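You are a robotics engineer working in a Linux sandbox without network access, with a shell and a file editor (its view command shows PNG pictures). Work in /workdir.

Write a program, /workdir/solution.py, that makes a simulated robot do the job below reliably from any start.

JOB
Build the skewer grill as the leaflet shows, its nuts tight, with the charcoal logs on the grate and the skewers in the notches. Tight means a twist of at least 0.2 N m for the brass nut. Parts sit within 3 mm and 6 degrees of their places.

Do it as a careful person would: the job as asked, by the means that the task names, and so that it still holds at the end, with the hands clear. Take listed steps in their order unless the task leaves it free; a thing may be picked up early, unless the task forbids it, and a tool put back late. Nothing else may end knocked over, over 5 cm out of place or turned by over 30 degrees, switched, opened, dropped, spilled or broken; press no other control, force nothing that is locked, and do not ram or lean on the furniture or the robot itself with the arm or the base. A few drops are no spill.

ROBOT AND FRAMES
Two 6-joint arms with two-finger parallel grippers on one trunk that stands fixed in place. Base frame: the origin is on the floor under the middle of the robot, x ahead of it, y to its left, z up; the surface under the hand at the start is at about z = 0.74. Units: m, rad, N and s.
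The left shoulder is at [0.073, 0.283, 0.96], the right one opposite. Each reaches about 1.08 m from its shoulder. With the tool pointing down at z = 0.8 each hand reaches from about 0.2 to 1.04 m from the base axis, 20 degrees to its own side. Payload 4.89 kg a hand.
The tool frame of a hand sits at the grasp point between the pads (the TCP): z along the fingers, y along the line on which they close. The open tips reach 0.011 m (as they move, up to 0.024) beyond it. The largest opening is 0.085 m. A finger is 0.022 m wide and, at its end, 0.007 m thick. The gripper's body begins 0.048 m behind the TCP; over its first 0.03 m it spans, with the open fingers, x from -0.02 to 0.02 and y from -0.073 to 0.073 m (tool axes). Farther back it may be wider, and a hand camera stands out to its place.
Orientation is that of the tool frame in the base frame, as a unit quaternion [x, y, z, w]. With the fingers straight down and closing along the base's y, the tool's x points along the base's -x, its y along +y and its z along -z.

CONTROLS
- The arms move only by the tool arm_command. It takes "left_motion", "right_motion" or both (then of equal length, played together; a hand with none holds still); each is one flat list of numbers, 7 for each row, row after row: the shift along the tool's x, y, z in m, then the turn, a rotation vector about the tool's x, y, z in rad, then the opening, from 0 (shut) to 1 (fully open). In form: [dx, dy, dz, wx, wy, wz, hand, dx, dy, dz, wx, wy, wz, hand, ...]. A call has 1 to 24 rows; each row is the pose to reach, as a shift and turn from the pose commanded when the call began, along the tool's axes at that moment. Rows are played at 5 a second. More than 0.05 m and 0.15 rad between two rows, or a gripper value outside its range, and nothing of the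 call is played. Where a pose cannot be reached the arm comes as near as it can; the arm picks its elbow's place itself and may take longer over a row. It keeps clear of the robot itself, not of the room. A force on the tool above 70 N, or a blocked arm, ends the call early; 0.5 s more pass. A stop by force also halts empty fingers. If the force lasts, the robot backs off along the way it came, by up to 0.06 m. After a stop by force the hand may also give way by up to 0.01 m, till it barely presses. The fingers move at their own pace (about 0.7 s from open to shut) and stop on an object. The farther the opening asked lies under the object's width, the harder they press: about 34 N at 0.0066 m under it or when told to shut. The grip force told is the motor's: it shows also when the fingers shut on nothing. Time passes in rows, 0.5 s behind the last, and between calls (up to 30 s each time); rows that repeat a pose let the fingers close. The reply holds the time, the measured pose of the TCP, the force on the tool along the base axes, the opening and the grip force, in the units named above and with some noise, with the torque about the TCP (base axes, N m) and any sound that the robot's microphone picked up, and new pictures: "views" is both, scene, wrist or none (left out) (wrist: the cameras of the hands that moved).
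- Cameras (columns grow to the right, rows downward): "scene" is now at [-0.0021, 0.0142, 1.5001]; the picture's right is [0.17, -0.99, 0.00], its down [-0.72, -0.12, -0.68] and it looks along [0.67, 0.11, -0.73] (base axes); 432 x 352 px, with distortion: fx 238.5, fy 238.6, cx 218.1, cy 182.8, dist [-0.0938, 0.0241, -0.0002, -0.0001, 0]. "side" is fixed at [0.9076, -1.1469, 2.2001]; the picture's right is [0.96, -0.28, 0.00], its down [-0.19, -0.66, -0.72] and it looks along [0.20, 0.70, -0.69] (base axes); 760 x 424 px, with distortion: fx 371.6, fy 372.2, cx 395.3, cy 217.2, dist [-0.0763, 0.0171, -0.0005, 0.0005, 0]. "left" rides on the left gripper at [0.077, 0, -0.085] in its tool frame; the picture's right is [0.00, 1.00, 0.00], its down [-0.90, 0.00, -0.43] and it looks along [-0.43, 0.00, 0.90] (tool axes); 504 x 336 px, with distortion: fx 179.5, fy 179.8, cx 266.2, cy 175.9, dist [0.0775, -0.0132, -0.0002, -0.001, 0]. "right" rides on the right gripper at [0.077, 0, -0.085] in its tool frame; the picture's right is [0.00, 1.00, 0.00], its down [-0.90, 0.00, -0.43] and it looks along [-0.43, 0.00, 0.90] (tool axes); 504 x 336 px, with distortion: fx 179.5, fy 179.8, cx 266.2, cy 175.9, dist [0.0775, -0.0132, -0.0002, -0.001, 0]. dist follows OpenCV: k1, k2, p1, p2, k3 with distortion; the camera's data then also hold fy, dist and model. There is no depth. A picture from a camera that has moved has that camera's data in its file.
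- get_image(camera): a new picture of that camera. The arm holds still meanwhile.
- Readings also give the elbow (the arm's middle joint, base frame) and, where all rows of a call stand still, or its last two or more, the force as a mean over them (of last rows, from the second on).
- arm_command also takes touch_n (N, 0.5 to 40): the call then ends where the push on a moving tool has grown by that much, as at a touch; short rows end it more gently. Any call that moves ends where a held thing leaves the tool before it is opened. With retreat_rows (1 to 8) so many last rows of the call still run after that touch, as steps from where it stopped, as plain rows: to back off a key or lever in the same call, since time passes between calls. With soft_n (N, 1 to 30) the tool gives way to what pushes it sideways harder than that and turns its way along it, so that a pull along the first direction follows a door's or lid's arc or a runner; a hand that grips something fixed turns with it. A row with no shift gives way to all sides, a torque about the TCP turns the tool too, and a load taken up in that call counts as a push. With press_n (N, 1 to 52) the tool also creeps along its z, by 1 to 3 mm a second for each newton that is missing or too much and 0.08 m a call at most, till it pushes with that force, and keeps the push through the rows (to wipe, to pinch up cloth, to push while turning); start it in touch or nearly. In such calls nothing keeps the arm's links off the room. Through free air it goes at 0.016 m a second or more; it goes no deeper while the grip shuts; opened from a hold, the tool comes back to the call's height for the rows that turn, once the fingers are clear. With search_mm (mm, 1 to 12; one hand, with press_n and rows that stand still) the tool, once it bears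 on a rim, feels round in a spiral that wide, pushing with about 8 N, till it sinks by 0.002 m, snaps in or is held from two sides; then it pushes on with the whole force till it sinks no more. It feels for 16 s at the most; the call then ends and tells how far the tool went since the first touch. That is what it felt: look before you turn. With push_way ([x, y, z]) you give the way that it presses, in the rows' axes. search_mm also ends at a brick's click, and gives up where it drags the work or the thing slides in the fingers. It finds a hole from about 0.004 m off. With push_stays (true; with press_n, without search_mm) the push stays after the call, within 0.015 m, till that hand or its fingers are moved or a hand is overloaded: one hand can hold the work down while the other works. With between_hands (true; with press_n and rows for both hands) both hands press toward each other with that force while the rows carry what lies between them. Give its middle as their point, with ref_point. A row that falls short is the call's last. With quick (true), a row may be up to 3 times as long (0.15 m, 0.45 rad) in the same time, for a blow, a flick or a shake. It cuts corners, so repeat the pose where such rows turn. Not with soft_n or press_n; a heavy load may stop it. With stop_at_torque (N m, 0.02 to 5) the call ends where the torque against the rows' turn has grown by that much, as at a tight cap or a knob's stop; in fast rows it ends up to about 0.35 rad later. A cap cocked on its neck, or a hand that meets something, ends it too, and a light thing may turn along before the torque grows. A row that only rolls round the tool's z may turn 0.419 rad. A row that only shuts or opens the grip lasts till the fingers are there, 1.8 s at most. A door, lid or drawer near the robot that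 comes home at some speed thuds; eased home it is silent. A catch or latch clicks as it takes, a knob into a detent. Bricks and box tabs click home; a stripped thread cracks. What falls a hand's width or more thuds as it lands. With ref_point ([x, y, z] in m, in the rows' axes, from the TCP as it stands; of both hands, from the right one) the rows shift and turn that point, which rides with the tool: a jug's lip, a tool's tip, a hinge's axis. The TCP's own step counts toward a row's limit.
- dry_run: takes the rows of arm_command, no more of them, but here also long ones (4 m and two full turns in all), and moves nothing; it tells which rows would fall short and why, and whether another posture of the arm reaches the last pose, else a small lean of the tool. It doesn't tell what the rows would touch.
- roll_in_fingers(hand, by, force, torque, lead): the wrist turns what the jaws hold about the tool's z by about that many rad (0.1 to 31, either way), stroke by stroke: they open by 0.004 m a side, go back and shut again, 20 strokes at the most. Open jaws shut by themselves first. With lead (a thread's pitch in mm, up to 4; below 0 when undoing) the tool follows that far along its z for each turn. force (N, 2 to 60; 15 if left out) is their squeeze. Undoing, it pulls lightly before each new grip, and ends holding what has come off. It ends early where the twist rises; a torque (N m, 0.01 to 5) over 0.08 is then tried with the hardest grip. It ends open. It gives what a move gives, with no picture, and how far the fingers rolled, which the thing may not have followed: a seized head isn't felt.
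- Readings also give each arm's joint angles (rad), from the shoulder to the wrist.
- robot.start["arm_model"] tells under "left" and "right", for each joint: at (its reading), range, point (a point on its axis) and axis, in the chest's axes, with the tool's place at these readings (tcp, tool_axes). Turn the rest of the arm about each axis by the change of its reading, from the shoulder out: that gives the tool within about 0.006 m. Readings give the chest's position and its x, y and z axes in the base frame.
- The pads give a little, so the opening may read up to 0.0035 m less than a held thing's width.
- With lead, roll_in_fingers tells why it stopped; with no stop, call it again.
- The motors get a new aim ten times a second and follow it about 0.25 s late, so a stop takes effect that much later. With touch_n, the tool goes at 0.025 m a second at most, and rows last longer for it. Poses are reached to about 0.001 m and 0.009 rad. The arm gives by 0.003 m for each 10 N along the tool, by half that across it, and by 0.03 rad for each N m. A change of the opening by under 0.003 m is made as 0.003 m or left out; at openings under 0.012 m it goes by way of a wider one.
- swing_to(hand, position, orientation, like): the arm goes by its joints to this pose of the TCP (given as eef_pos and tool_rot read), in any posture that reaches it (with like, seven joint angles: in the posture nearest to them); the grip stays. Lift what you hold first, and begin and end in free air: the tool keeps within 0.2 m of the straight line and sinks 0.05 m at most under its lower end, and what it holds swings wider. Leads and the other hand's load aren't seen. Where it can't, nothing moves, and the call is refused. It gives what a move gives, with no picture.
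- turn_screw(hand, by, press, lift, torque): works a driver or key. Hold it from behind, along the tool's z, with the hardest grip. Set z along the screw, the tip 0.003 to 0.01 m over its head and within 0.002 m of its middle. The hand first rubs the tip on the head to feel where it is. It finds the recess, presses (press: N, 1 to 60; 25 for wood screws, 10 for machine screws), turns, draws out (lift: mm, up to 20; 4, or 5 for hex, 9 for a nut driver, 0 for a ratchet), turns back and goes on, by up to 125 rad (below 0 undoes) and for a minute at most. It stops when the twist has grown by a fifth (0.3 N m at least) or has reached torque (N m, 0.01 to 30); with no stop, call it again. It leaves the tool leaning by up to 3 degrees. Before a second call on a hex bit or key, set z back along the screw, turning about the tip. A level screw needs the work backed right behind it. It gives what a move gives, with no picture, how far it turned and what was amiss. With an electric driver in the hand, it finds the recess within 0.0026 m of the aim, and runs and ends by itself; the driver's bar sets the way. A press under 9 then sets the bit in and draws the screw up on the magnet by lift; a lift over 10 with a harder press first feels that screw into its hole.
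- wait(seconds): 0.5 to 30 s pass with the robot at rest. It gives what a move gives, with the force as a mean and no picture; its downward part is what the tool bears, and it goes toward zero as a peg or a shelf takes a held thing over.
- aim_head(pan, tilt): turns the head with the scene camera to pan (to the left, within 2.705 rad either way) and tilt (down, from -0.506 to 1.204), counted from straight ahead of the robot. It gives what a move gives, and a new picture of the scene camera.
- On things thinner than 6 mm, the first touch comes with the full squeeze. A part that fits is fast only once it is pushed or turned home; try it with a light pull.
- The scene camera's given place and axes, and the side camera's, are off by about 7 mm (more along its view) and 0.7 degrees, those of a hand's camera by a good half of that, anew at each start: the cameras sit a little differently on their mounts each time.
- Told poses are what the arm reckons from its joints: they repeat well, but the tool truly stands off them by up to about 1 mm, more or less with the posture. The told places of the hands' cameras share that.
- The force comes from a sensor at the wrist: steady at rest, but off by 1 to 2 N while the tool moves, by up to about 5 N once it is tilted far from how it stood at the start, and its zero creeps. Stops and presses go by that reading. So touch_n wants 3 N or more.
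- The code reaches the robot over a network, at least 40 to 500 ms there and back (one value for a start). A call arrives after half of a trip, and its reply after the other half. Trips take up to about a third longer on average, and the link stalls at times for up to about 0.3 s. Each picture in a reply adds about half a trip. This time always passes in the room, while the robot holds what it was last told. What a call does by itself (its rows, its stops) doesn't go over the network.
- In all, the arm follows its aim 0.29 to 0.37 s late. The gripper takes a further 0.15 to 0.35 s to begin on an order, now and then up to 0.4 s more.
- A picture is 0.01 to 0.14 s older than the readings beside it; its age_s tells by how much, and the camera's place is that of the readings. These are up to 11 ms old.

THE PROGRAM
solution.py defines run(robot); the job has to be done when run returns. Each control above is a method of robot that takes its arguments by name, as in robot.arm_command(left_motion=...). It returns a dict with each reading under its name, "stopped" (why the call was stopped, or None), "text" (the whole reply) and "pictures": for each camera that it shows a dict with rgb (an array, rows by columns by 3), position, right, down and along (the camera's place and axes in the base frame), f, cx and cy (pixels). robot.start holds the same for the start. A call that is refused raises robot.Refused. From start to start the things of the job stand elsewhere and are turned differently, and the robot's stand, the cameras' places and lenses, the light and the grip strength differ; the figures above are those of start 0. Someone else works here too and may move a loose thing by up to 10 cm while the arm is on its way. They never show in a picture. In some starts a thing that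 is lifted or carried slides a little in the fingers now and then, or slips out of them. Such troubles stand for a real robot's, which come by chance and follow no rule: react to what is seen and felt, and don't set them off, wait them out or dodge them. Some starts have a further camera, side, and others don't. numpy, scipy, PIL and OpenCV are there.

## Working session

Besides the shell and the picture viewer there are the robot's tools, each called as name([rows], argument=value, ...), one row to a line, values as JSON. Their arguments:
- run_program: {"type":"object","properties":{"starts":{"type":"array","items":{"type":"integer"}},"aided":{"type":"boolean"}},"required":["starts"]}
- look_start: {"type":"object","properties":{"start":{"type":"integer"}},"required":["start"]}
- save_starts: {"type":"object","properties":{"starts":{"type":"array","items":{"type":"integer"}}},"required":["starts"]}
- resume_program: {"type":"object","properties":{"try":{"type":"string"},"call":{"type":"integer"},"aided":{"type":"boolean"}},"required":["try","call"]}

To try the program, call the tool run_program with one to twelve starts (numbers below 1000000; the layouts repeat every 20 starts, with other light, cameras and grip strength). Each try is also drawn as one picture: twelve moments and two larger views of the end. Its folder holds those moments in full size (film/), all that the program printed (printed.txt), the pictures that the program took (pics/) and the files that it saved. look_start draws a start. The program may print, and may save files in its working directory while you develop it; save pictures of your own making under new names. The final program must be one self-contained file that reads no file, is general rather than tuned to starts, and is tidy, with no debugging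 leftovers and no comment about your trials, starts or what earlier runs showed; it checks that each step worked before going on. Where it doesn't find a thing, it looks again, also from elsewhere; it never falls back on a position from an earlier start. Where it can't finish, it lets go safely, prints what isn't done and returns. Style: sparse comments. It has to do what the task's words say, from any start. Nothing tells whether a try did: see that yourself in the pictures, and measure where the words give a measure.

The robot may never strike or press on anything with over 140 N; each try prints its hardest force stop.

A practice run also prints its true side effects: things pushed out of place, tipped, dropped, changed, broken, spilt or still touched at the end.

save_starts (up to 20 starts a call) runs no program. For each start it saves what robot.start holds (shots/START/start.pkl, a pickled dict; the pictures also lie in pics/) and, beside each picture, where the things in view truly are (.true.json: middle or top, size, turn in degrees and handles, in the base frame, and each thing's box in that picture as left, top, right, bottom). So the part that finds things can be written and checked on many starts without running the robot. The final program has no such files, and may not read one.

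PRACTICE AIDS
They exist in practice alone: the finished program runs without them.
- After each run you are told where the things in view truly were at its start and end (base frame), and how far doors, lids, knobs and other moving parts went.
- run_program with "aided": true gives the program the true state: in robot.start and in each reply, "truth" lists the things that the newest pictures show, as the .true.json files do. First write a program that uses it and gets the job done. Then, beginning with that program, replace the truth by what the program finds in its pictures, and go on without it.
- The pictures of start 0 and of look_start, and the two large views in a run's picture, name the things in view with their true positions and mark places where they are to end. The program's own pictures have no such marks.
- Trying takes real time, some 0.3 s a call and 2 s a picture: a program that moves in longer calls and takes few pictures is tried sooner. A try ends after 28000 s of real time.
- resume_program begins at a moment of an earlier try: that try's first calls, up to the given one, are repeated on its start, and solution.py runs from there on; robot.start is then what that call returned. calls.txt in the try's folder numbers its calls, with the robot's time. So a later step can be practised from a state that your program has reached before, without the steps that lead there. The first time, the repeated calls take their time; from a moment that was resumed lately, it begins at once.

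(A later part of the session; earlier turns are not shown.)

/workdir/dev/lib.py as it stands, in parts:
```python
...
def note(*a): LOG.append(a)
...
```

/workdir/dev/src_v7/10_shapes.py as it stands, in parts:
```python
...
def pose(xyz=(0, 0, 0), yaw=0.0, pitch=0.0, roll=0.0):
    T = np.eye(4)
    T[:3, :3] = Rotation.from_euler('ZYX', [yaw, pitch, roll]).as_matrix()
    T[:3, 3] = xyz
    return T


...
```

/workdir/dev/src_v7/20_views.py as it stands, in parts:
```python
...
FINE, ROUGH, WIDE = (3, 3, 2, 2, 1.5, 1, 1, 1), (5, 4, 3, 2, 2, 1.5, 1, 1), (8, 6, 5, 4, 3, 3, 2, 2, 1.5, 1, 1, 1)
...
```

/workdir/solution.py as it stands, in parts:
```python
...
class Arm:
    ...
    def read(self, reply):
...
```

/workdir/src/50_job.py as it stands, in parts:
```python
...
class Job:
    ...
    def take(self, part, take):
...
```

```bash
cd /workdir; sed -n 1520,1880p solution.py
```

```text
                        cost = grasp.cost + efforts[arm] + 20 * abs(roll) + 4 * (1 - gap / 0.01) ** 2
                        cost += 2 * hidden_from(eye, apply(part.T, part.shape.inner[:30]), others).mean()
                        cost += 3 * sum(np.allclose(T, tool, atol=0.03) for T in self.failures)
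                        takes.append(Take(cost, arm, grasp, opening, approach))
                    break
        return sorted(takes, key=lambda take: take.cost)

    def upright_takes(self, part):
        return self.ways_to_take(part, upright_grasps(part.kind)) if part.upright or part.kind == 'skewer' else []

    def best_way(self, part, takes, place):
        """The cheapest (cost, take, seat) that brings a part to a place."""
        best, fit_ = (NO_WAY, None, None), FITS[part.kind]
        if clearance(part.shape, self.frame.T @ seat_of(place), [t for t in self.loose if t is not part]) < 0.001:
            return best
        for take, seat in itertools.product(takes, self.seats(part, place)):
            arm, grasp = take.arm, take.grasp
            if take.cost < best[0]:
                tool = self.frame.T @ seat @ grasp.T
                roll = arm.posture(tool)[2]
                cost = take.cost + arm.effort(tool, fit_.entry + 0.005)
                cost += 0.1 * abs(roll) + 0.1 * abs(roll - arm.posture(part.T @ grasp.T)[2])
                if cost < best[0] and hand_gap(raised(tool, fit_.stop), grasp.width + 0.008, self.scene(part)) > 0.001:
                    best = (cost, take, seat)
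        return best

    def resting_place(self, arm, part, grasp, width, keep_clear=()):
        """The cheapest (cost, pose) in which to set a part down on the open table, where both arms reach it."""
        best, others = (NO_WAY, None), self.scene(part) + list(keep_clear)
        level = landing(part.kind, grasp, width)[1]
        if level is None:
            level = inv(pose(part.middle)) @ part.T
            level = raised(level, -part.shape.lowest(level))
        cells = np.stack(np.mgrid[0.3:1.0:0.005, -0.7:0.7:0.005], -1)
        free = within(self.table, cells, 0.01)
        for thing in others:
            free &= ~within(thing.footprint(), cells, -0.03 * (thing.kind == 'leaflet'))
        room = cv2.distanceTransform(np.pad(free[1:-1, 1:-1], 1).astype(np.uint8), cv2.DIST_L2, 3) * 0.005
        outline = apply(level, box(np.linspace(part.shape.low[0], part.shape.high[0], 9), *zip(part.shape.low[1:], part.shape.high[1:])))
        spots, options = cells[::6, ::6].reshape(-1, 2), []
        for yaw in np.arange(12) * np.pi / 6:
            index = ((spots[:, None] + apply(pose(yaw=yaw), outline)[:, :2] - cells[0, 0]) / 0.005).round().astype(int)
            least = room[tuple(np.clip(index, 0, np.array(room.shape) - 1).T)].min(0)
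            cost = 4 * (1 - np.minimum(least / 0.08, 1)) ** 2 + 3 * np.linalg.norm(spots - (0.55, 0), axis=1)
            options += [(cost[i], *spots[i], yaw) for i in np.flatnonzero(least > 0.012)]
        for cost, x, y, yaw in sorted(options)[:500]:
            goal = pose((x, y, TABLE), yaw) @ level
            tool = goal @ grasp
            cost += arm.effort(tool, 0.1) + 3 * sum(np.allclose(T, tool, atol=0.05) for T in self.failures)
            if cost < best[0] and clearance(part.shape, goal, others) > 0.012 and clearance(gripper(width + 0.01), tool, others) > 0.008:
                best = cost, goal
        return best

    def fetch(self, kind):
        """Brings one part of a kind to its place, or to where it can be taken better. What lies astray comes first."""
        strays = [t for t in self.loose if self.on_frame(t) or t.kind == kind and (not t.upright or t.bottom > TABLE + 0.012)]
        first = max(strays, key=lambda t: t.middle[2] + 0.015 * (t.kind != kind), default=None)
        if first and first.kind != kind:
            return self.make_way(first)
        parts, places = [t for t in self.loose if t.kind == kind], self.open_places(kind)
        takes = {part: self.upright_takes(part) for part in parts}
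        ways = {(part, place): self.best_way(part, takes[part], place) for part in parts for place in places}
        pairs = min((list(zip(parts, order)) for order in itertools.permutations(places)), key=lambda ps: sum(ways[p][0] for p in ps))
        part, place = min(pairs, key=lambda pair: (pair[0] is not first, ways[pair][0]))
        cost, take, seat = ways[part, place]
        if take is None:
            near = [place for place in places if (abs(self.misfit(part, place)) < (0.025, 0.025, 0.004, 0.1, 0.1, 0.5)).all()]
            return self.slide(part, [self.nearest_seat(part, place) for place in near]) or self.make_way(part)
        self.take(part, take)
        self.put(take.arm, place, seat)

    def make_way(self, part, *keep_clear):
        """Brings a part out onto the open table, or else a neighbour that hems it in."""
        gaps = {t: clearance(part.shape, part.T, [t], 0.1) for t in self.loose if t is not part}
        round_it = Thing('board', pose((*part.middle[:2], TABLE)))
        for thing in [part] + [t for t in sorted(gaps, key=gaps.get)[:2] if gaps[t] < 0.06]:
            if self.set_aside(thing, keep_clear + (round_it,) * (thing is not part)) or self.slide(thing, self.ways_out(thing, keep_clear)):
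                return
        raise Stuck(f'a {part.kind} lies where no hand can take it')

    def set_aside(self, part, keep_clear):
        takes = self.upright_takes(part) or self.ways_to_take(part, any_grasps(part))
        ways = [(take, *self.resting_place(take.arm, part, take.grasp.T, take.grasp.width, keep_clear)) for take in takes[:8]]
        take, cost, goal = min(ways, key=lambda way: way[0].cost + way[1], default=(None, None, None))
        if goal is not None:
            self.take(part, take)
            self.lay_down(take.arm, goal)
            self.search(apply(goal, part.shape.middle)[:2])
        return goal is not None

    def ways_out(self, part, keep_clear):
        """The poses to which a part can be slid along the table, the least crowded first."""
        others = [t for t in self.scene(part) + list(keep_clear) if t.top > part.bottom + 0.002]
        least, rated = min(clearance(part.shape, part.T, others), 0.002) - 0.001, []
        for way, far in itertools.product(fan(X, Y, 12), (0.04, 0.07)):
            path = [pose(way * far * share) @ part.T for share in (0.1, 0.3, 0.6, 1)]
            gaps = [clearance(part.shape, T, others, 0.06) for T in path]
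            if min(gaps) > least and gaps[-1] > gaps[0] + 0.01 and within(self.table, apply(path[-1], part.shape.middle)[:2], 0.04):
                rated.append((gaps[-1] - 0.1 * far, path[-1]))
        return [goal for _, goal in sorted(rated, key=lambda pair: -pair[0]) if part.bottom < TABLE + 0.012]

    def slide(self, part, goals):
        """Drags a part, with the shut fingertips on its top, to the first goal that leaves the hand room. Tells whether one did."""
        for goal in goals * (part.kind != 'skewer'):
            for touch in fingertip_places(part, goal, self.failures):
                tools = [part.T @ touch, goal @ touch]
                arm = min(self.arms, key=lambda arm: arm.strain(*tools))
                path = [tools[0] @ pose((0, 0, -back)) for back in (0.001, 0.02, 0.06)] + [goal @ touch @ pose((0, 0, -back)) for back in (0.001, 0.03)]
                if arm.strain(*path) < 1 and hand_gap(path[0], 0, [part]) > 0 and all(hand_gap(T, 0, self.scene(part)) > 0.002 for T in path):
                    self.drag(arm, part, touch, goal)
                    return True
        return False

    def pull_needed(self):
        """The least pull on the empty frame, in its own axes, that brings all four studs within easy reach."""
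        def worst(pull):
            tools = [self.frame.T @ pose(pull) @ seat_of(place) @ pinch(0, 25, 3, 0) for place in PLACES['nut']]
            return max(min(arm.posture(raised(tool, 0.017))[1] for arm in self.arms) for tool in tools)

        pulls = [np.array(way) * d for d in np.arange(0, 0.043, 0.003) for way in ((1, 0, 0), (-1, 0, 0), (0, 1, 0), (0, -1, 0))]
        allowed = [pull for pull in pulls if np.linalg.norm(apply(self.frame.T, pull) - self.frame_began) < 0.043]
        if worst((0, 0, 0)) < 0.802 or not allowed:
            return None
        pull = min(allowed, key=lambda pull: max(worst(pull), 0.79) + 0.01 * np.linalg.norm(pull))
        return pull if np.linalg.norm(pull) > 0.005 else None

    def draw_frame_near(self, pull):
        """Clears the way, then hooks the shut fingers behind the kerb and draws the frame along the table."""
        moved = Thing('frame', self.frame.T @ pose(pull))
        for thing in self.loose:
            if clearance(thing.shape, thing.T, [moved], 0.1) < min(0.025, clearance(thing.shape, thing.T, [self.frame], 0.1) - 0.005):
                return self.make_way(thing, moved)
        way = unit(pull)
        start = way * (0.099, 0.0155, 0) + (0, 0, (FLOOR + 2.5) * MM + tip_reach(0))
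        hooks = [pose(start, np.arctan2(way[1], way[0]) + turn) @ DOWN for turn in (0, np.pi)]
        arm, hook = min(itertools.product(self.arms, hooks), key=lambda pair: pair[0].effort(self.frame.T @ pair[1], 0.08))
        self.travel(arm, raised(self.frame.T @ hook, 0.08), look=True, grip=0)
        self.sight_frame(arm)
        arm.move(raised(self.frame.T @ hook, 0.015), step=0.02)
        if not arm.feel(self.frame.T @ hook, 5):
            arm.feel(self.frame.T @ pose(pull + 0.006 * way) @ hook, 40)
            arm.move(pose(-0.006 * self.frame.T[:3, :3] @ way) @ arm.T)
            self.frame.T = self.frame.T @ pose(way * (way @ apply(inv(self.frame.T), arm.T[:3, 3]) - way @ start))
        self.take_stock(*self.look_round(self.frame.T[:2, 3]))

    # -------- taking and putting

    def take(self, part, take):
        _, arm, grasp, opening, approach = take
        way = pad_axes(part.T @ grasp.T)[:3, 2]

        def tool(height=0.0):
            return pose(height * way / way[2]) @ part.T @ approach

        self.failures.append(tool())
        tips = gripper(grasp.width).lowest(tool())
        low = part.top + 0.015 - tips
        self.travel(arm, tool(max(CLEAR - tips, low + 0.02)), look=True, grip=max(opening, 0.06 * (not self.on_frame(part))))
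        self.sight_loose(arm, part)
        if self.on_frame(part):
            low = max(low, TABLE + STUD * MM + 0.01 - tips)
        arm.move(tool(low), look=True, grip=opening)
        self.sight_loose(arm, part, close=True)
        arm.move(tool(low - 0.008))
        if arm.feel(tool(), 6, look=True) and arm.T[2, 3] > tool(0.003)[2, 3]:
            arm.move(tool(low), step=0.02)
            raise Trouble(f'the fingers met something beside the {part.kind}')
        self.sight_loose(arm, part)
        arm.shut = squeeze(part.kind, grasp.width)
        arm.move(grip=arm.shut, look=True)
        if not max(arm.shut + 0.002, grasp.width - 0.006) < arm.opening < grasp.width + 0.003:
            self.release(arm, opening)
            raise Trouble(f'the fingers did not close on the {part.kind}')
        lift = max(0.03, (TABLE + STUD * MM - part.bottom) * self.on_frame(part))
        part.T = arm.T @ twist(untwist(inv(arm.T) @ tool()) * (1, 0, 1, 0, 1, 0)) @ inv(grasp.T)
        fit([part], [arm.view], self.scene(), leeway(3, 1, 0.1, 5e-4, 1e-3, 0.02, inv(part.T) @ pad_axes(arm.T)), (2, 1.5, 1, 1))
        self.loose.remove(part)
        arm.held, arm.hold, down = part, inv(arm.T) @ part.T, arm.T
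        out = pose(self.way_from_under_plate(arm)) @ down
        if not np.allclose(out, down) and arm.feel(out, 15) or arm.feel(raised(out, lift), 15, look=True):
            arm.feel(raised(arm.T, down[2, 3] - arm.T[2, 3]), 15)
            self.release(arm)
            raise Trouble(f'the {part.kind} is caught')
        self.sight_held(arm)

    def way_from_under_plate(self, arm):
        """The shortest free shift along the table after which the held part can be lifted past the frame's plate."""
        part, others = arm.held, self.scene(arm.held)

        def under(shift):
            return within(self.frame.footprint(), (apply(part.T, part.shape.points) + shift)[:, :2], -0.003).any()

        def room(shift):
            return min(clearance(part.shape, pose(shift) @ part.T, others), clearance(gripper(arm.opening), pose(shift) @ arm.T, others))

        if part.bottom < TABLE + 0.012 and under(0):
            least = min(room(0), 0.002) - 0.001
            for far in (0.006, 0.012, 0.02, 0.035, 0.05, 0.08):
                shifts = [far * way + 0.001 * Z for way in fan(X, Y, 12)]
                shifts = [shift for shift in shifts if not under(shift) and all(room(share * shift) > least for share in (0.3, 0.6, 1))]
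                if shifts:
                    return max(shifts, key=room)
        return 0

    def drag(self, arm, part, touch, goal):
        def backed(tool, back):
            return tool @ pose((0, 0, -back))

        self.failures.append(part.T @ touch)
        self.travel(arm, backed(part.T @ touch, 0.06), look=True, grip=0)
        self.sight_loose(arm, part)
        arm.move(backed(part.T @ touch, 0.012), step=0.02)
        touched = arm.feel(backed(part.T @ touch, -0.005), 4)
        if touched and np.linalg.norm((arm.T - part.T @ touch)[:3, 3]) < 0.005:
            play({arm: [arm.T] * 4 + arm.path([goal @ inv(part.T) @ arm.T], 0.005)}, press_n=10, push_way=(-arm.T[2, :3]).tolist())
        arm.move(backed(arm.T, 0.03), step=0.02)
        self.loose.remove(part)
        self.search(apply(goal, part.shape.middle)[:2])

    def release(self, arm, opening=None):
        arm.held = None
        arm.move(grip=opening or arm.opening + 0.008)
        arm.move(pose(pad_axes(arm.T)[:3, 2] * max(0.05, CLEAR - arm.T[2, 3])) @ arm.T, step=0.02)

    def lay_down(self, arm, goal):
        tool = goal @ inv(arm.hold)
        self.travel(arm, raised(tool, 0.1))
        arm.feel(raised(tool, -0.015), 5)
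        self.release(arm)

    def put(self, arm, place, seat):
        part = arm.held
        entry, inside, _, _ = FITS[part.kind]

        def tool(height, trial=(0, 0, 0)):
            return self.frame.T @ seat @ pose((trial[0] * MM, trial[1] * MM, height), trial[2]) @ inv(arm.hold)

        def sight(knocked=False):
            self.sight_held(arm, knocked)
            self.sight_frame(arm)

        self.travel(arm, tool(max(entry + 0.015, (STUD + 15 - place[2]) * MM)), look=True)
        sight()
        for tried, trial in enumerate(TRIALS):
            arm.move(tool(entry + 0.005), step=0.02, look=True)
            sight(tried > 0)
            arm.home_in(tool(entry + 0.003, trial))
            arm.feel(tool(0 if part.kind == 'skewer' else -0.003, trial), 6)
            off = self.misfit(part, place)
            if off[2] < inside:
                break
        else:
            raise Trouble(f'the {part.kind} does not go into its place')
        if part.kind == 'nut':
            self.screw(arm)
        part.T = self.frame.T @ seat
        self.placed[part.kind, place] = part
        self.release(arm)

    def screw(self, arm):
        """Runs the nut down till the twist rises, which takes some six turns; else it is taken off again."""
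        def turn(way, most, **options):
            rolled = 0
            for _ in range(5):
                rolled += abs(arm.roll(by=way * min(31, most + 1 - rolled), lead=way * 1.0, **options))
                if arm.stopped or rolled > most:
                    break
            return rolled

        rolled = turn(1, 48, torque=TIGHT)
        if rolled > 25 and ('twist' in (arm.stopped or '') or self.stands_twist(arm)):
            return
        turn(-1, rolled + 12)
        if abs(arm.opening - 0.024) < 0.003:
            arm.move(grip=arm.shut)
        else:
            self.release(arm)
        raise Trouble('the nut did not run down its stud')

    @staticmethod
    def stands_twist(arm):
        """Weak fingers can roll round a tight nut without feeling it. Short, slow turns in the full grip tell."""
        spot, wide = arm.T[:3, 3], arm.opening
        for roll in np.arange(8) * 0.1:
            arm.move(tool_pose(spot, arm.posture(arm.T)[0] + roll))
            arm.move(grip=0)
            play({arm: [arm.T @ pose(yaw=0.008 * k) for k in range(1, 25)]}, stop_at_torque=0.9 * TIGHT)
            tight = 'torque grew' in (arm.stopped or '')
            arm.move(grip=wide)
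            if tight:
                return True
        return False

    # -------- the whole job

    def recover(self):
        """Frees the hand and looks at what has happened."""
        arm = self.active
        spot = arm.T[:2, 3]
        if arm.held:
            part = arm.held
            goal = self.resting_place(arm, part, inv(arm.hold), arm.opening)[1]
            if goal is None:
                raise Stuck(f'there is no room to set the {part.kind} down')
            self.lay_down(arm, goal)
            self.take_stock(*self.look_round(part.middle[:2]))
        self.search(spot)
        if self.placed and within(self.frame.footprint(), spot, -0.08):
            self.take_stock(*self.look_round(self.frame.T[:2, 3]))

    def build(self):
        self.survey()
        troubled = False
        for _ in range(STEPS):
            kind = self.next_kind()
            try:
                if troubled:
                    self.recover()
                    troubled = False
                elif kind is None:
                    return
                elif not self.placed and self.pull_needed() is not None and not any(map(self.on_frame, self.loose)):
                    self.draw_frame_near(self.pull_needed())
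                elif self.missing(kind) == len(self.open_places(kind)):
                    self.search(self.frame.T[:2, 3])
                    if self.missing(kind) == len(self.open_places(kind)) > 0:
                        raise Stuck(f'a {kind} cannot be found')
                else:
                    self.fetch(kind)
                    if not self.open_places(kind):
                        self.take_stock(*self.look_round(self.frame.T[:2, 3]))
            except (Trouble, self.robot.Refused) as trouble:
                troubled = True

    def finish(self):
        for arm in sorted(self.arms, key=lambda a: a is not self.active):
            if arm.held:
                arm.feel(raised(arm.T, TABLE - 0.01 - arm.held.shape.lowest(arm.held.T)), 5)
                self.release(arm)
            self.park(arm)


def run(robot):
    job = Job(robot)
    try:
        job.build()
    except (Stuck, Trouble, robot.Refused) as reason:
        print(f'Stopped: {reason}.')
    try:
        job.finish()
    except (Trouble, robot.Refused) as reason:
        print(f'The arms are not parked: {reason}.')
    left = [f'{len(job.open_places(kind))} x {kind}' for kind in PLACES if job.open_places(kind)]
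    print('Not in place: ' + ', '.join(left) + '.' if left else 'The grill is built.')
```

```bash
cd /workdir; grep -n "as trouble" -A3 src/50_job.py; cat dev/footer.py | head -40; cat > /tmp/unused.py <<'E'
import ast,collections,re
s=open('/workdir/solution.py').read()
t=ast.parse(s)
loads=collections.Counter()
for n in ast.walk(t):
    if isinstance(n,ast.Name) and isinstance(n.ctx,ast.Load): loads[n.id]+=1
    if isinstance(n,ast.Attribute) and isinstance(n.ctx,ast.Load): loads[n.attr]+=1
for n in ast.walk(t):
    if isinstance(n,(ast.FunctionDef,ast.ClassDef)) and not loads[n.name]: print('def',n.name,n.lineno)
    if isinstance(n,ast.Attribute) and isinstance(n.ctx,ast.Store) and not loads[n.attr]: print('attr',n.attr,n.lineno)
for n in t.body:
    if isinstance(n,ast.Assign):
        for x in ast.walk(n):
            if isinstance(x,ast.Name) and isinstance(x.ctx,ast.Store) and not loads[x.id]: print('glob',x.id,x.lineno)
for f in ast.walk(t):
    if isinstance(f,ast.FunctionDef):
        L={x.id for x in ast.walk(f) if isinstance(x,ast.Name) and isinstance(x.ctx,ast.Load)}
        for x in ast.walk(f):
            if isinstance(x,ast.Name) and isinstance(x.ctx,ast.Store) and x.id not in L and x.id!='_': print('local',f.name,x.id,x.lineno)
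            if isinstance(x,ast.arg) and x.arg not in L and x.arg not in('self',): print('arg',f.name,x.arg,x.lineno)
            if isinstance(x,ast.ExceptHandler) and x.name and x.name not in L: print('exc',f.name,x.name)
E
python3 /tmp/unused.py; awk 'length>150' solution.py | wc -l
```

```text
730:            except (Trouble, self.robot.Refused) as trouble:
731-                note('TROUBLE', trouble, self.active.T[:3, 3] * 1000)  #DBG
732-                troubled = True
733-


# ======== development harness (not in the final program)
import pickle, time, traceback
np.set_printoptions(precision=2, suppress=True, linewidth=200)
NOTES, CALLS = [], []
def note(*a):
    s = '%d ' % len(CALLS) + ' '.join('%.3g' % x if isinstance(x, (float, np.floating)) else ' '.join('%.1f' % y for y in x).join('[]') if isinstance(x, np.ndarray) and x.ndim == 1 else str(x) for x in a)
    NOTES.append(s.replace("the force on the tool changed by as much as was asked; the commanded pose now lies on the row's line, as far along as the tool got", 'TOUCH').replace('stopped in row', 'row'))
def extra(reply):
    known = ('t:', 'left_', 'right_', 'left joints', 'right joints', 'chest', 'head pan')
    return ' / '.join(l for l in reply['text'].split('\n') if not l.startswith(known))[:400]
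def slim(r):
    r = dict(r)
    if r.get('pictures'): r['pictures'] = {c: {k: v for k, v in p.items() if k != 'rgb'} for c, p in r['pictures'].items() if c in ('left', 'right')}
    return r
JOBS, SNAPS = [], {}
_init = Job.__init__
def _init2(s, *a): JOBS.append(s); _init(s, *a)
Job.__init__ = _init2
def state(job):
    f = lambda t: (t.kind, t.T.copy())
    return dict(fixtures={k: f(t) for k, t in job.fixtures.items()}, loose=[f(t) for t in job.loose], placed={k: f(t) for k, t in job.placed.items()},
        held={a.side: (f(a.held), a.hold.copy()) for a in job.arms if a.held}, cams={a.side: (a.camera.mount, a.camera.error.copy(), a.camera.blue) for a in job.arms},
        table=job.table, active=job.active.side, frame_began=job.frame_began, failures=list(job.failures))
class Logged:
    def __init__(s, robot): s.r, s.start, s.Refused = robot, robot.start, robot.Refused
    def __getattr__(s, name):
        def call(**kw):
            if JOBS: SNAPS[len(CALLS)] = state(JOBS[0])
            try: rep = getattr(s.r, name)(**kw)
            except s.Refused as e:
                CALLS.append((name, kw, str(e))); note('REFUSED', name, e); raise
            CALLS.append((name, kw, slim(rep)))
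            x = extra(rep)
            if any(w in x for w in ('sound', 'short', 'reach', 'left the')): note('TEXT', x)
            return rep
        return call
_run = run
def run(robot):
def run 1862
def __init__ 102
def __init__ 258
def __init__ 314
def __init__ 320
def __init__ 424
def __init__ 692
def __init__ 897
def __init__ 1187
glob WIDE 418
arg __init__ points 102
arg __init__ tangents 102
local fetch cost 1584
local set_aside cost 1603
exc build trouble
1
```

```bash
cd /workdir; cp -r src dev/src_v8; grep -n "WIDE" src/*.py dev/*.py | head; grep -n "cost, take, seat = ways\|take, cost, goal = min" -A3 src/50_job.py; awk 'length>150 {print FILENAME": "FNR": "$0}' solution.py
```

```text
src/20_views.py:134:FINE, ROUGH, WIDE = (3, 3, 2, 2, 1.5, 1, 1, 1), (5, 4, 3, 2, 2, 1.5, 1, 1), (8, 6, 5, 4, 3, 3, 2, 2, 1.5, 1, 1, 1)
447:        cost, take, seat = ways[part, place]
448-        if take is None:
449-            near = [place for place in places if (abs(self.misfit(part, place)) < (0.025, 0.025, 0.004, 0.1, 0.1, 0.5)).all()]
450-            return self.slide(part, [self.nearest_seat(part, place) for place in near]) or self.make_way(part)
--
467:        take, cost, goal = min(ways, key=lambda way: way[0].cost + way[1], default=(None, None, None))
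468-        if goal is not None:
469-            note('shift', part.kind, part.middle * 1000, 'up', part.T[2, :3] * 100, 'to', goal[:3, 3] * 1000, goal[2, :3] * 100, take.cost, cost, take.arm.side, 'w', take.grasp.width * 1000, take.opening * 1000, 'tool', (part.T @ take.approach)[:3, 2] * 100)  #DBG
470-            self.take(part, take)
solution.py: 1627:                 path = [tools[0] @ pose((0, 0, -back)) for back in (0.001, 0.02, 0.06)] + [goal @ touch @ pose((0, 0, -back)) for back in (0.001, 0.03)]
```

```bash
cd /workdir; python3 - <<'E'
import re
def sub(f,a,b):
    s=open(f).read(); assert s.count(a)==1,(a,s.count(a)); open(f,'w').write(s.replace(a,b))
sub('src/20_views.py',"FINE, ROUGH, WIDE = (3, 3, 2, 2, 1.5, 1, 1, 1), (5, 4, 3, 2, 2, 1.5, 1, 1), (8, 6, 5, 4, 3, 3, 2, 2, 1.5, 1, 1, 1)","FINE, ROUGH = (3, 3, 2, 2, 1.5, 1, 1, 1), (5, 4, 3, 2, 2, 1.5, 1, 1)")
j='src/50_job.py'
sub(j,"        cost, take, seat = ways[part, place]\n","        _, take, seat = ways[part, place]\n")
sub(j,"take, cost, goal = min(ways","take, _, goal = min(ways")
sub(j,"take.cost, cost, take.arm.side, 'w'","take.cost, take.arm.side, 'w'")
sub(j,"            except (Trouble, self.robot.Refused) as trouble:\n                note('TROUBLE', trouble,","            except (Trouble, self.robot.Refused):\n                note('TROUBLE', __import__('sys').exc_info()[1],")
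sub(j,"                path = [tools[0] @ pose((0, 0, -back)) for back in (0.001, 0.02, 0.06)] + [goal @ touch @ pose((0, 0, -back)) for back in (0.001, 0.03)]\n",
"                path = [T @ pose((0, 0, -back)) for T, backs in zip(tools, ((0.001, 0.02, 0.06), (0.001, 0.03))) for back in backs]\n")
E
grep -n "#DBG" src/50_job.py | grep -w cost; sed -n 436,456p src/50_job.py
```

```text
451:        note('choose', kind, part.T[:2, 3] * 1000, place[:2], cost, take.arm.side, 'lean', round(np.degrees(angle_between(-take.grasp.T[:3, 2], Z))), 'gcost', take.grasp.cost, 'open', take.opening * 1000, 'roll', untwist(take.approach @ inv(take.grasp.T))[3])  #DBG
469:            note('shift', part.kind, part.middle * 1000, 'up', part.T[2, :3] * 100, 'to', goal[:3, 3] * 1000, goal[2, :3] * 100, take.cost, take.arm.side, 'w', take.grasp.width * 1000, take.opening * 1000, 'tool', (part.T @ take.approach)[:3, 2] * 100)  #DBG
    def fetch(self, kind):
        """Brings one part of a kind to its place, or to where it can be taken better. What lies astray comes first."""
        strays = [t for t in self.loose if self.on_frame(t) or t.kind == kind and (not t.upright or t.bottom > TABLE + 0.012)]
        first = max(strays, key=lambda t: t.middle[2] + 0.015 * (t.kind != kind), default=None)
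        if first and first.kind != kind:
            return self.make_way(first)
        parts, places = [t for t in self.loose if t.kind == kind], self.open_places(kind)
        takes = {part: self.upright_takes(part) for part in parts}
        ways = {(part, place): self.best_way(part, takes[part], place) for part in parts for place in places}
        pairs = min((list(zip(parts, order)) for order in itertools.permutations(places)), key=lambda ps: sum(ways[p][0] for p in ps))
        part, place = min(pairs, key=lambda pair: (pair[0] is not first, ways[pair][0]))
        _, take, seat = ways[part, place]
        if take is None:
            near = [place for place in places if (abs(self.misfit(part, place)) < (0.025, 0.025, 0.004, 0.1, 0.1, 0.5)).all()]
            return self.slide(part, [self.nearest_seat(part, place) for place in near]) or self.make_way(part)
        note('choose', kind, part.T[:2, 3] * 1000, place[:2], cost, take.arm.side, 'lean', round(np.degrees(angle_between(-take.grasp.T[:3, 2], Z))), 'gcost', take.grasp.cost, 'open', take.opening * 1000, 'roll', untwist(take.approach @ inv(take.grasp.T))[3])  #DBG
        self.take(part, take)
        self.put(take.arm, place, seat)

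    def make_way(self, part, *keep_clear):
        """Brings a part out onto the open table, or else a neighbour that hems it in."""
```

```bash
cd /workdir; sed -i "451s/place\[:2\], cost, /place[:2], ways[part, place][0], /" src/50_job.py; python3 build.py && python3 -m py_compile solution.py; python3 build.py final; python3 -m py_compile solution.py && python3 /tmp/unused.py; grep -c "DBG\|note(" solution.py; cp solution.py dev/final_v9.py; head -20 runs/030_start284/calls.txt; grep -i "thud\|left the tool" runs/030_start284/calls.txt | head -3; ls runs/030_start284
```

```text
def run 1862
def __init__ 102
def __init__ 258
def __init__ 314
def __init__ 320
def __init__ 424
def __init__ 692
def __init__ 897
def __init__ 1187
arg __init__ points 102
arg __init__ tangents 102
0
1 1.4 s arm_command
2 4.0 s arm_command
3 7.0 s arm_command
4 10.5 s arm_command
5 15.4 s arm_command
6 19.2 s arm_command
7 23.9 s arm_command
8 28.9 s arm_command
9 33.5 s arm_command
10 37.2 s arm_command
11 70.1 s arm_command
12 73.8 s arm_command
13 77.5 s arm_command
14 81.3 s arm_command
15 84.9 s arm_command
16 92.6 s arm_command
17 94.3 s arm_command
18 100.1 s arm_command
19 101.4 s arm_command
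20 105.2 s arm_command
calls.txt
film
film.png
log.pkl
notes.txt
pics
printed.txt
solution.py
states.pkl
```

```bash
cd /workdir; python3 - <<'E'
def sub(f,a,b):
    s=open(f).read(); assert s.count(a)==1,(a,s.count(a)); open(f,'w').write(s.replace(a,b))
sub('src/50_job.py',"            except (Trouble, self.robot.Refused):\n                note('TROUBLE', __import__('sys').exc_info()[1],","            except (Trouble, self.robot.Refused) as trouble:\n                print(f'Looking again: {trouble}.')\n                note('TROUBLE', trouble,")
E
python3 build.py final; python3 -m py_compile solution.py; cp solution.py dev/final_v9.py; tail -42 solution.py; diff <(python3 - <<'E'
print(''.join(l for l in open('/workdir/runs/030_start284/solution.py').read().split('# ======== development')[0].splitlines(True) if '#DBG' not in l))
E
) solution.py
```

```text
        for _ in range(STEPS):
            kind = self.next_kind()
            try:
                if troubled:
                    self.recover()
                    troubled = False
                elif kind is None:
                    return
                elif not self.placed and self.pull_needed() is not None and not any(map(self.on_frame, self.loose)):
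                    self.draw_frame_near(self.pull_needed())
                elif self.missing(kind) == len(self.open_places(kind)):
                    self.search(self.frame.T[:2, 3])
                    if self.missing(kind) == len(self.open_places(kind)) > 0:
                        raise Stuck(f'a {kind} cannot be found')
                else:
                    self.fetch(kind)
                    if not self.open_places(kind):
                        self.take_stock(*self.look_round(self.frame.T[:2, 3]))
            except (Trouble, self.robot.Refused) as trouble:
                print(f'Looking again: {trouble}.')
                troubled = True

    def finish(self):
        for arm in sorted(self.arms, key=lambda a: a is not self.active):
            if arm.held:
                arm.feel(raised(arm.T, TABLE - 0.01 - arm.held.shape.lowest(arm.held.T)), 5)
                self.release(arm)
            self.park(arm)


def run(robot):
    job = Job(robot)
    try:
        job.build()
    except (Stuck, Trouble, robot.Refused) as reason:
        print(f'Stopped: {reason}.')
    try:
        job.finish()
    except (Trouble, robot.Refused) as reason:
        print(f'The arms are not parked: {reason}.')
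    left = [f'{len(job.open_places(kind))} x {kind}' for kind in PLACES if job.open_places(kind)]
    print('Not in place: ' + ', '.join(left) + '.' if left else 'The grill is built.')
418c418
< FINE, ROUGH, WIDE = (3, 3, 2, 2, 1.5, 1, 1, 1), (5, 4, 3, 2, 2, 1.5, 1, 1), (8, 6, 5, 4, 3, 3, 2, 2, 1.5, 1, 1, 1)
---
> FINE, ROUGH = (3, 3, 2, 2, 1.5, 1, 1, 1), (5, 4, 3, 2, 2, 1.5, 1, 1)
1584c1584
<         cost, take, seat = ways[part, place]
---
>         _, take, seat = ways[part, place]
1603c1603
<         take, cost, goal = min(ways, key=lambda way: way[0].cost + way[1], default=(None, None, None))
---
>         take, _, goal = min(ways, key=lambda way: way[0].cost + way[1], default=(None, None, None))
1627c1627
<                 path = [tools[0] @ pose((0, 0, -back)) for back in (0.001, 0.02, 0.06)] + [goal @ touch @ pose((0, 0, -back)) for back in (0.001, 0.03)]
---
>                 path = [T @ pose((0, 0, -back)) for T, backs in zip(tools, ((0.001, 0.02, 0.06), (0.001, 0.03))) for back in backs]
1851a1852
>                 print(f'Looking again: {trouble}.')
1874,1876d1874
< 
< 
< 
```

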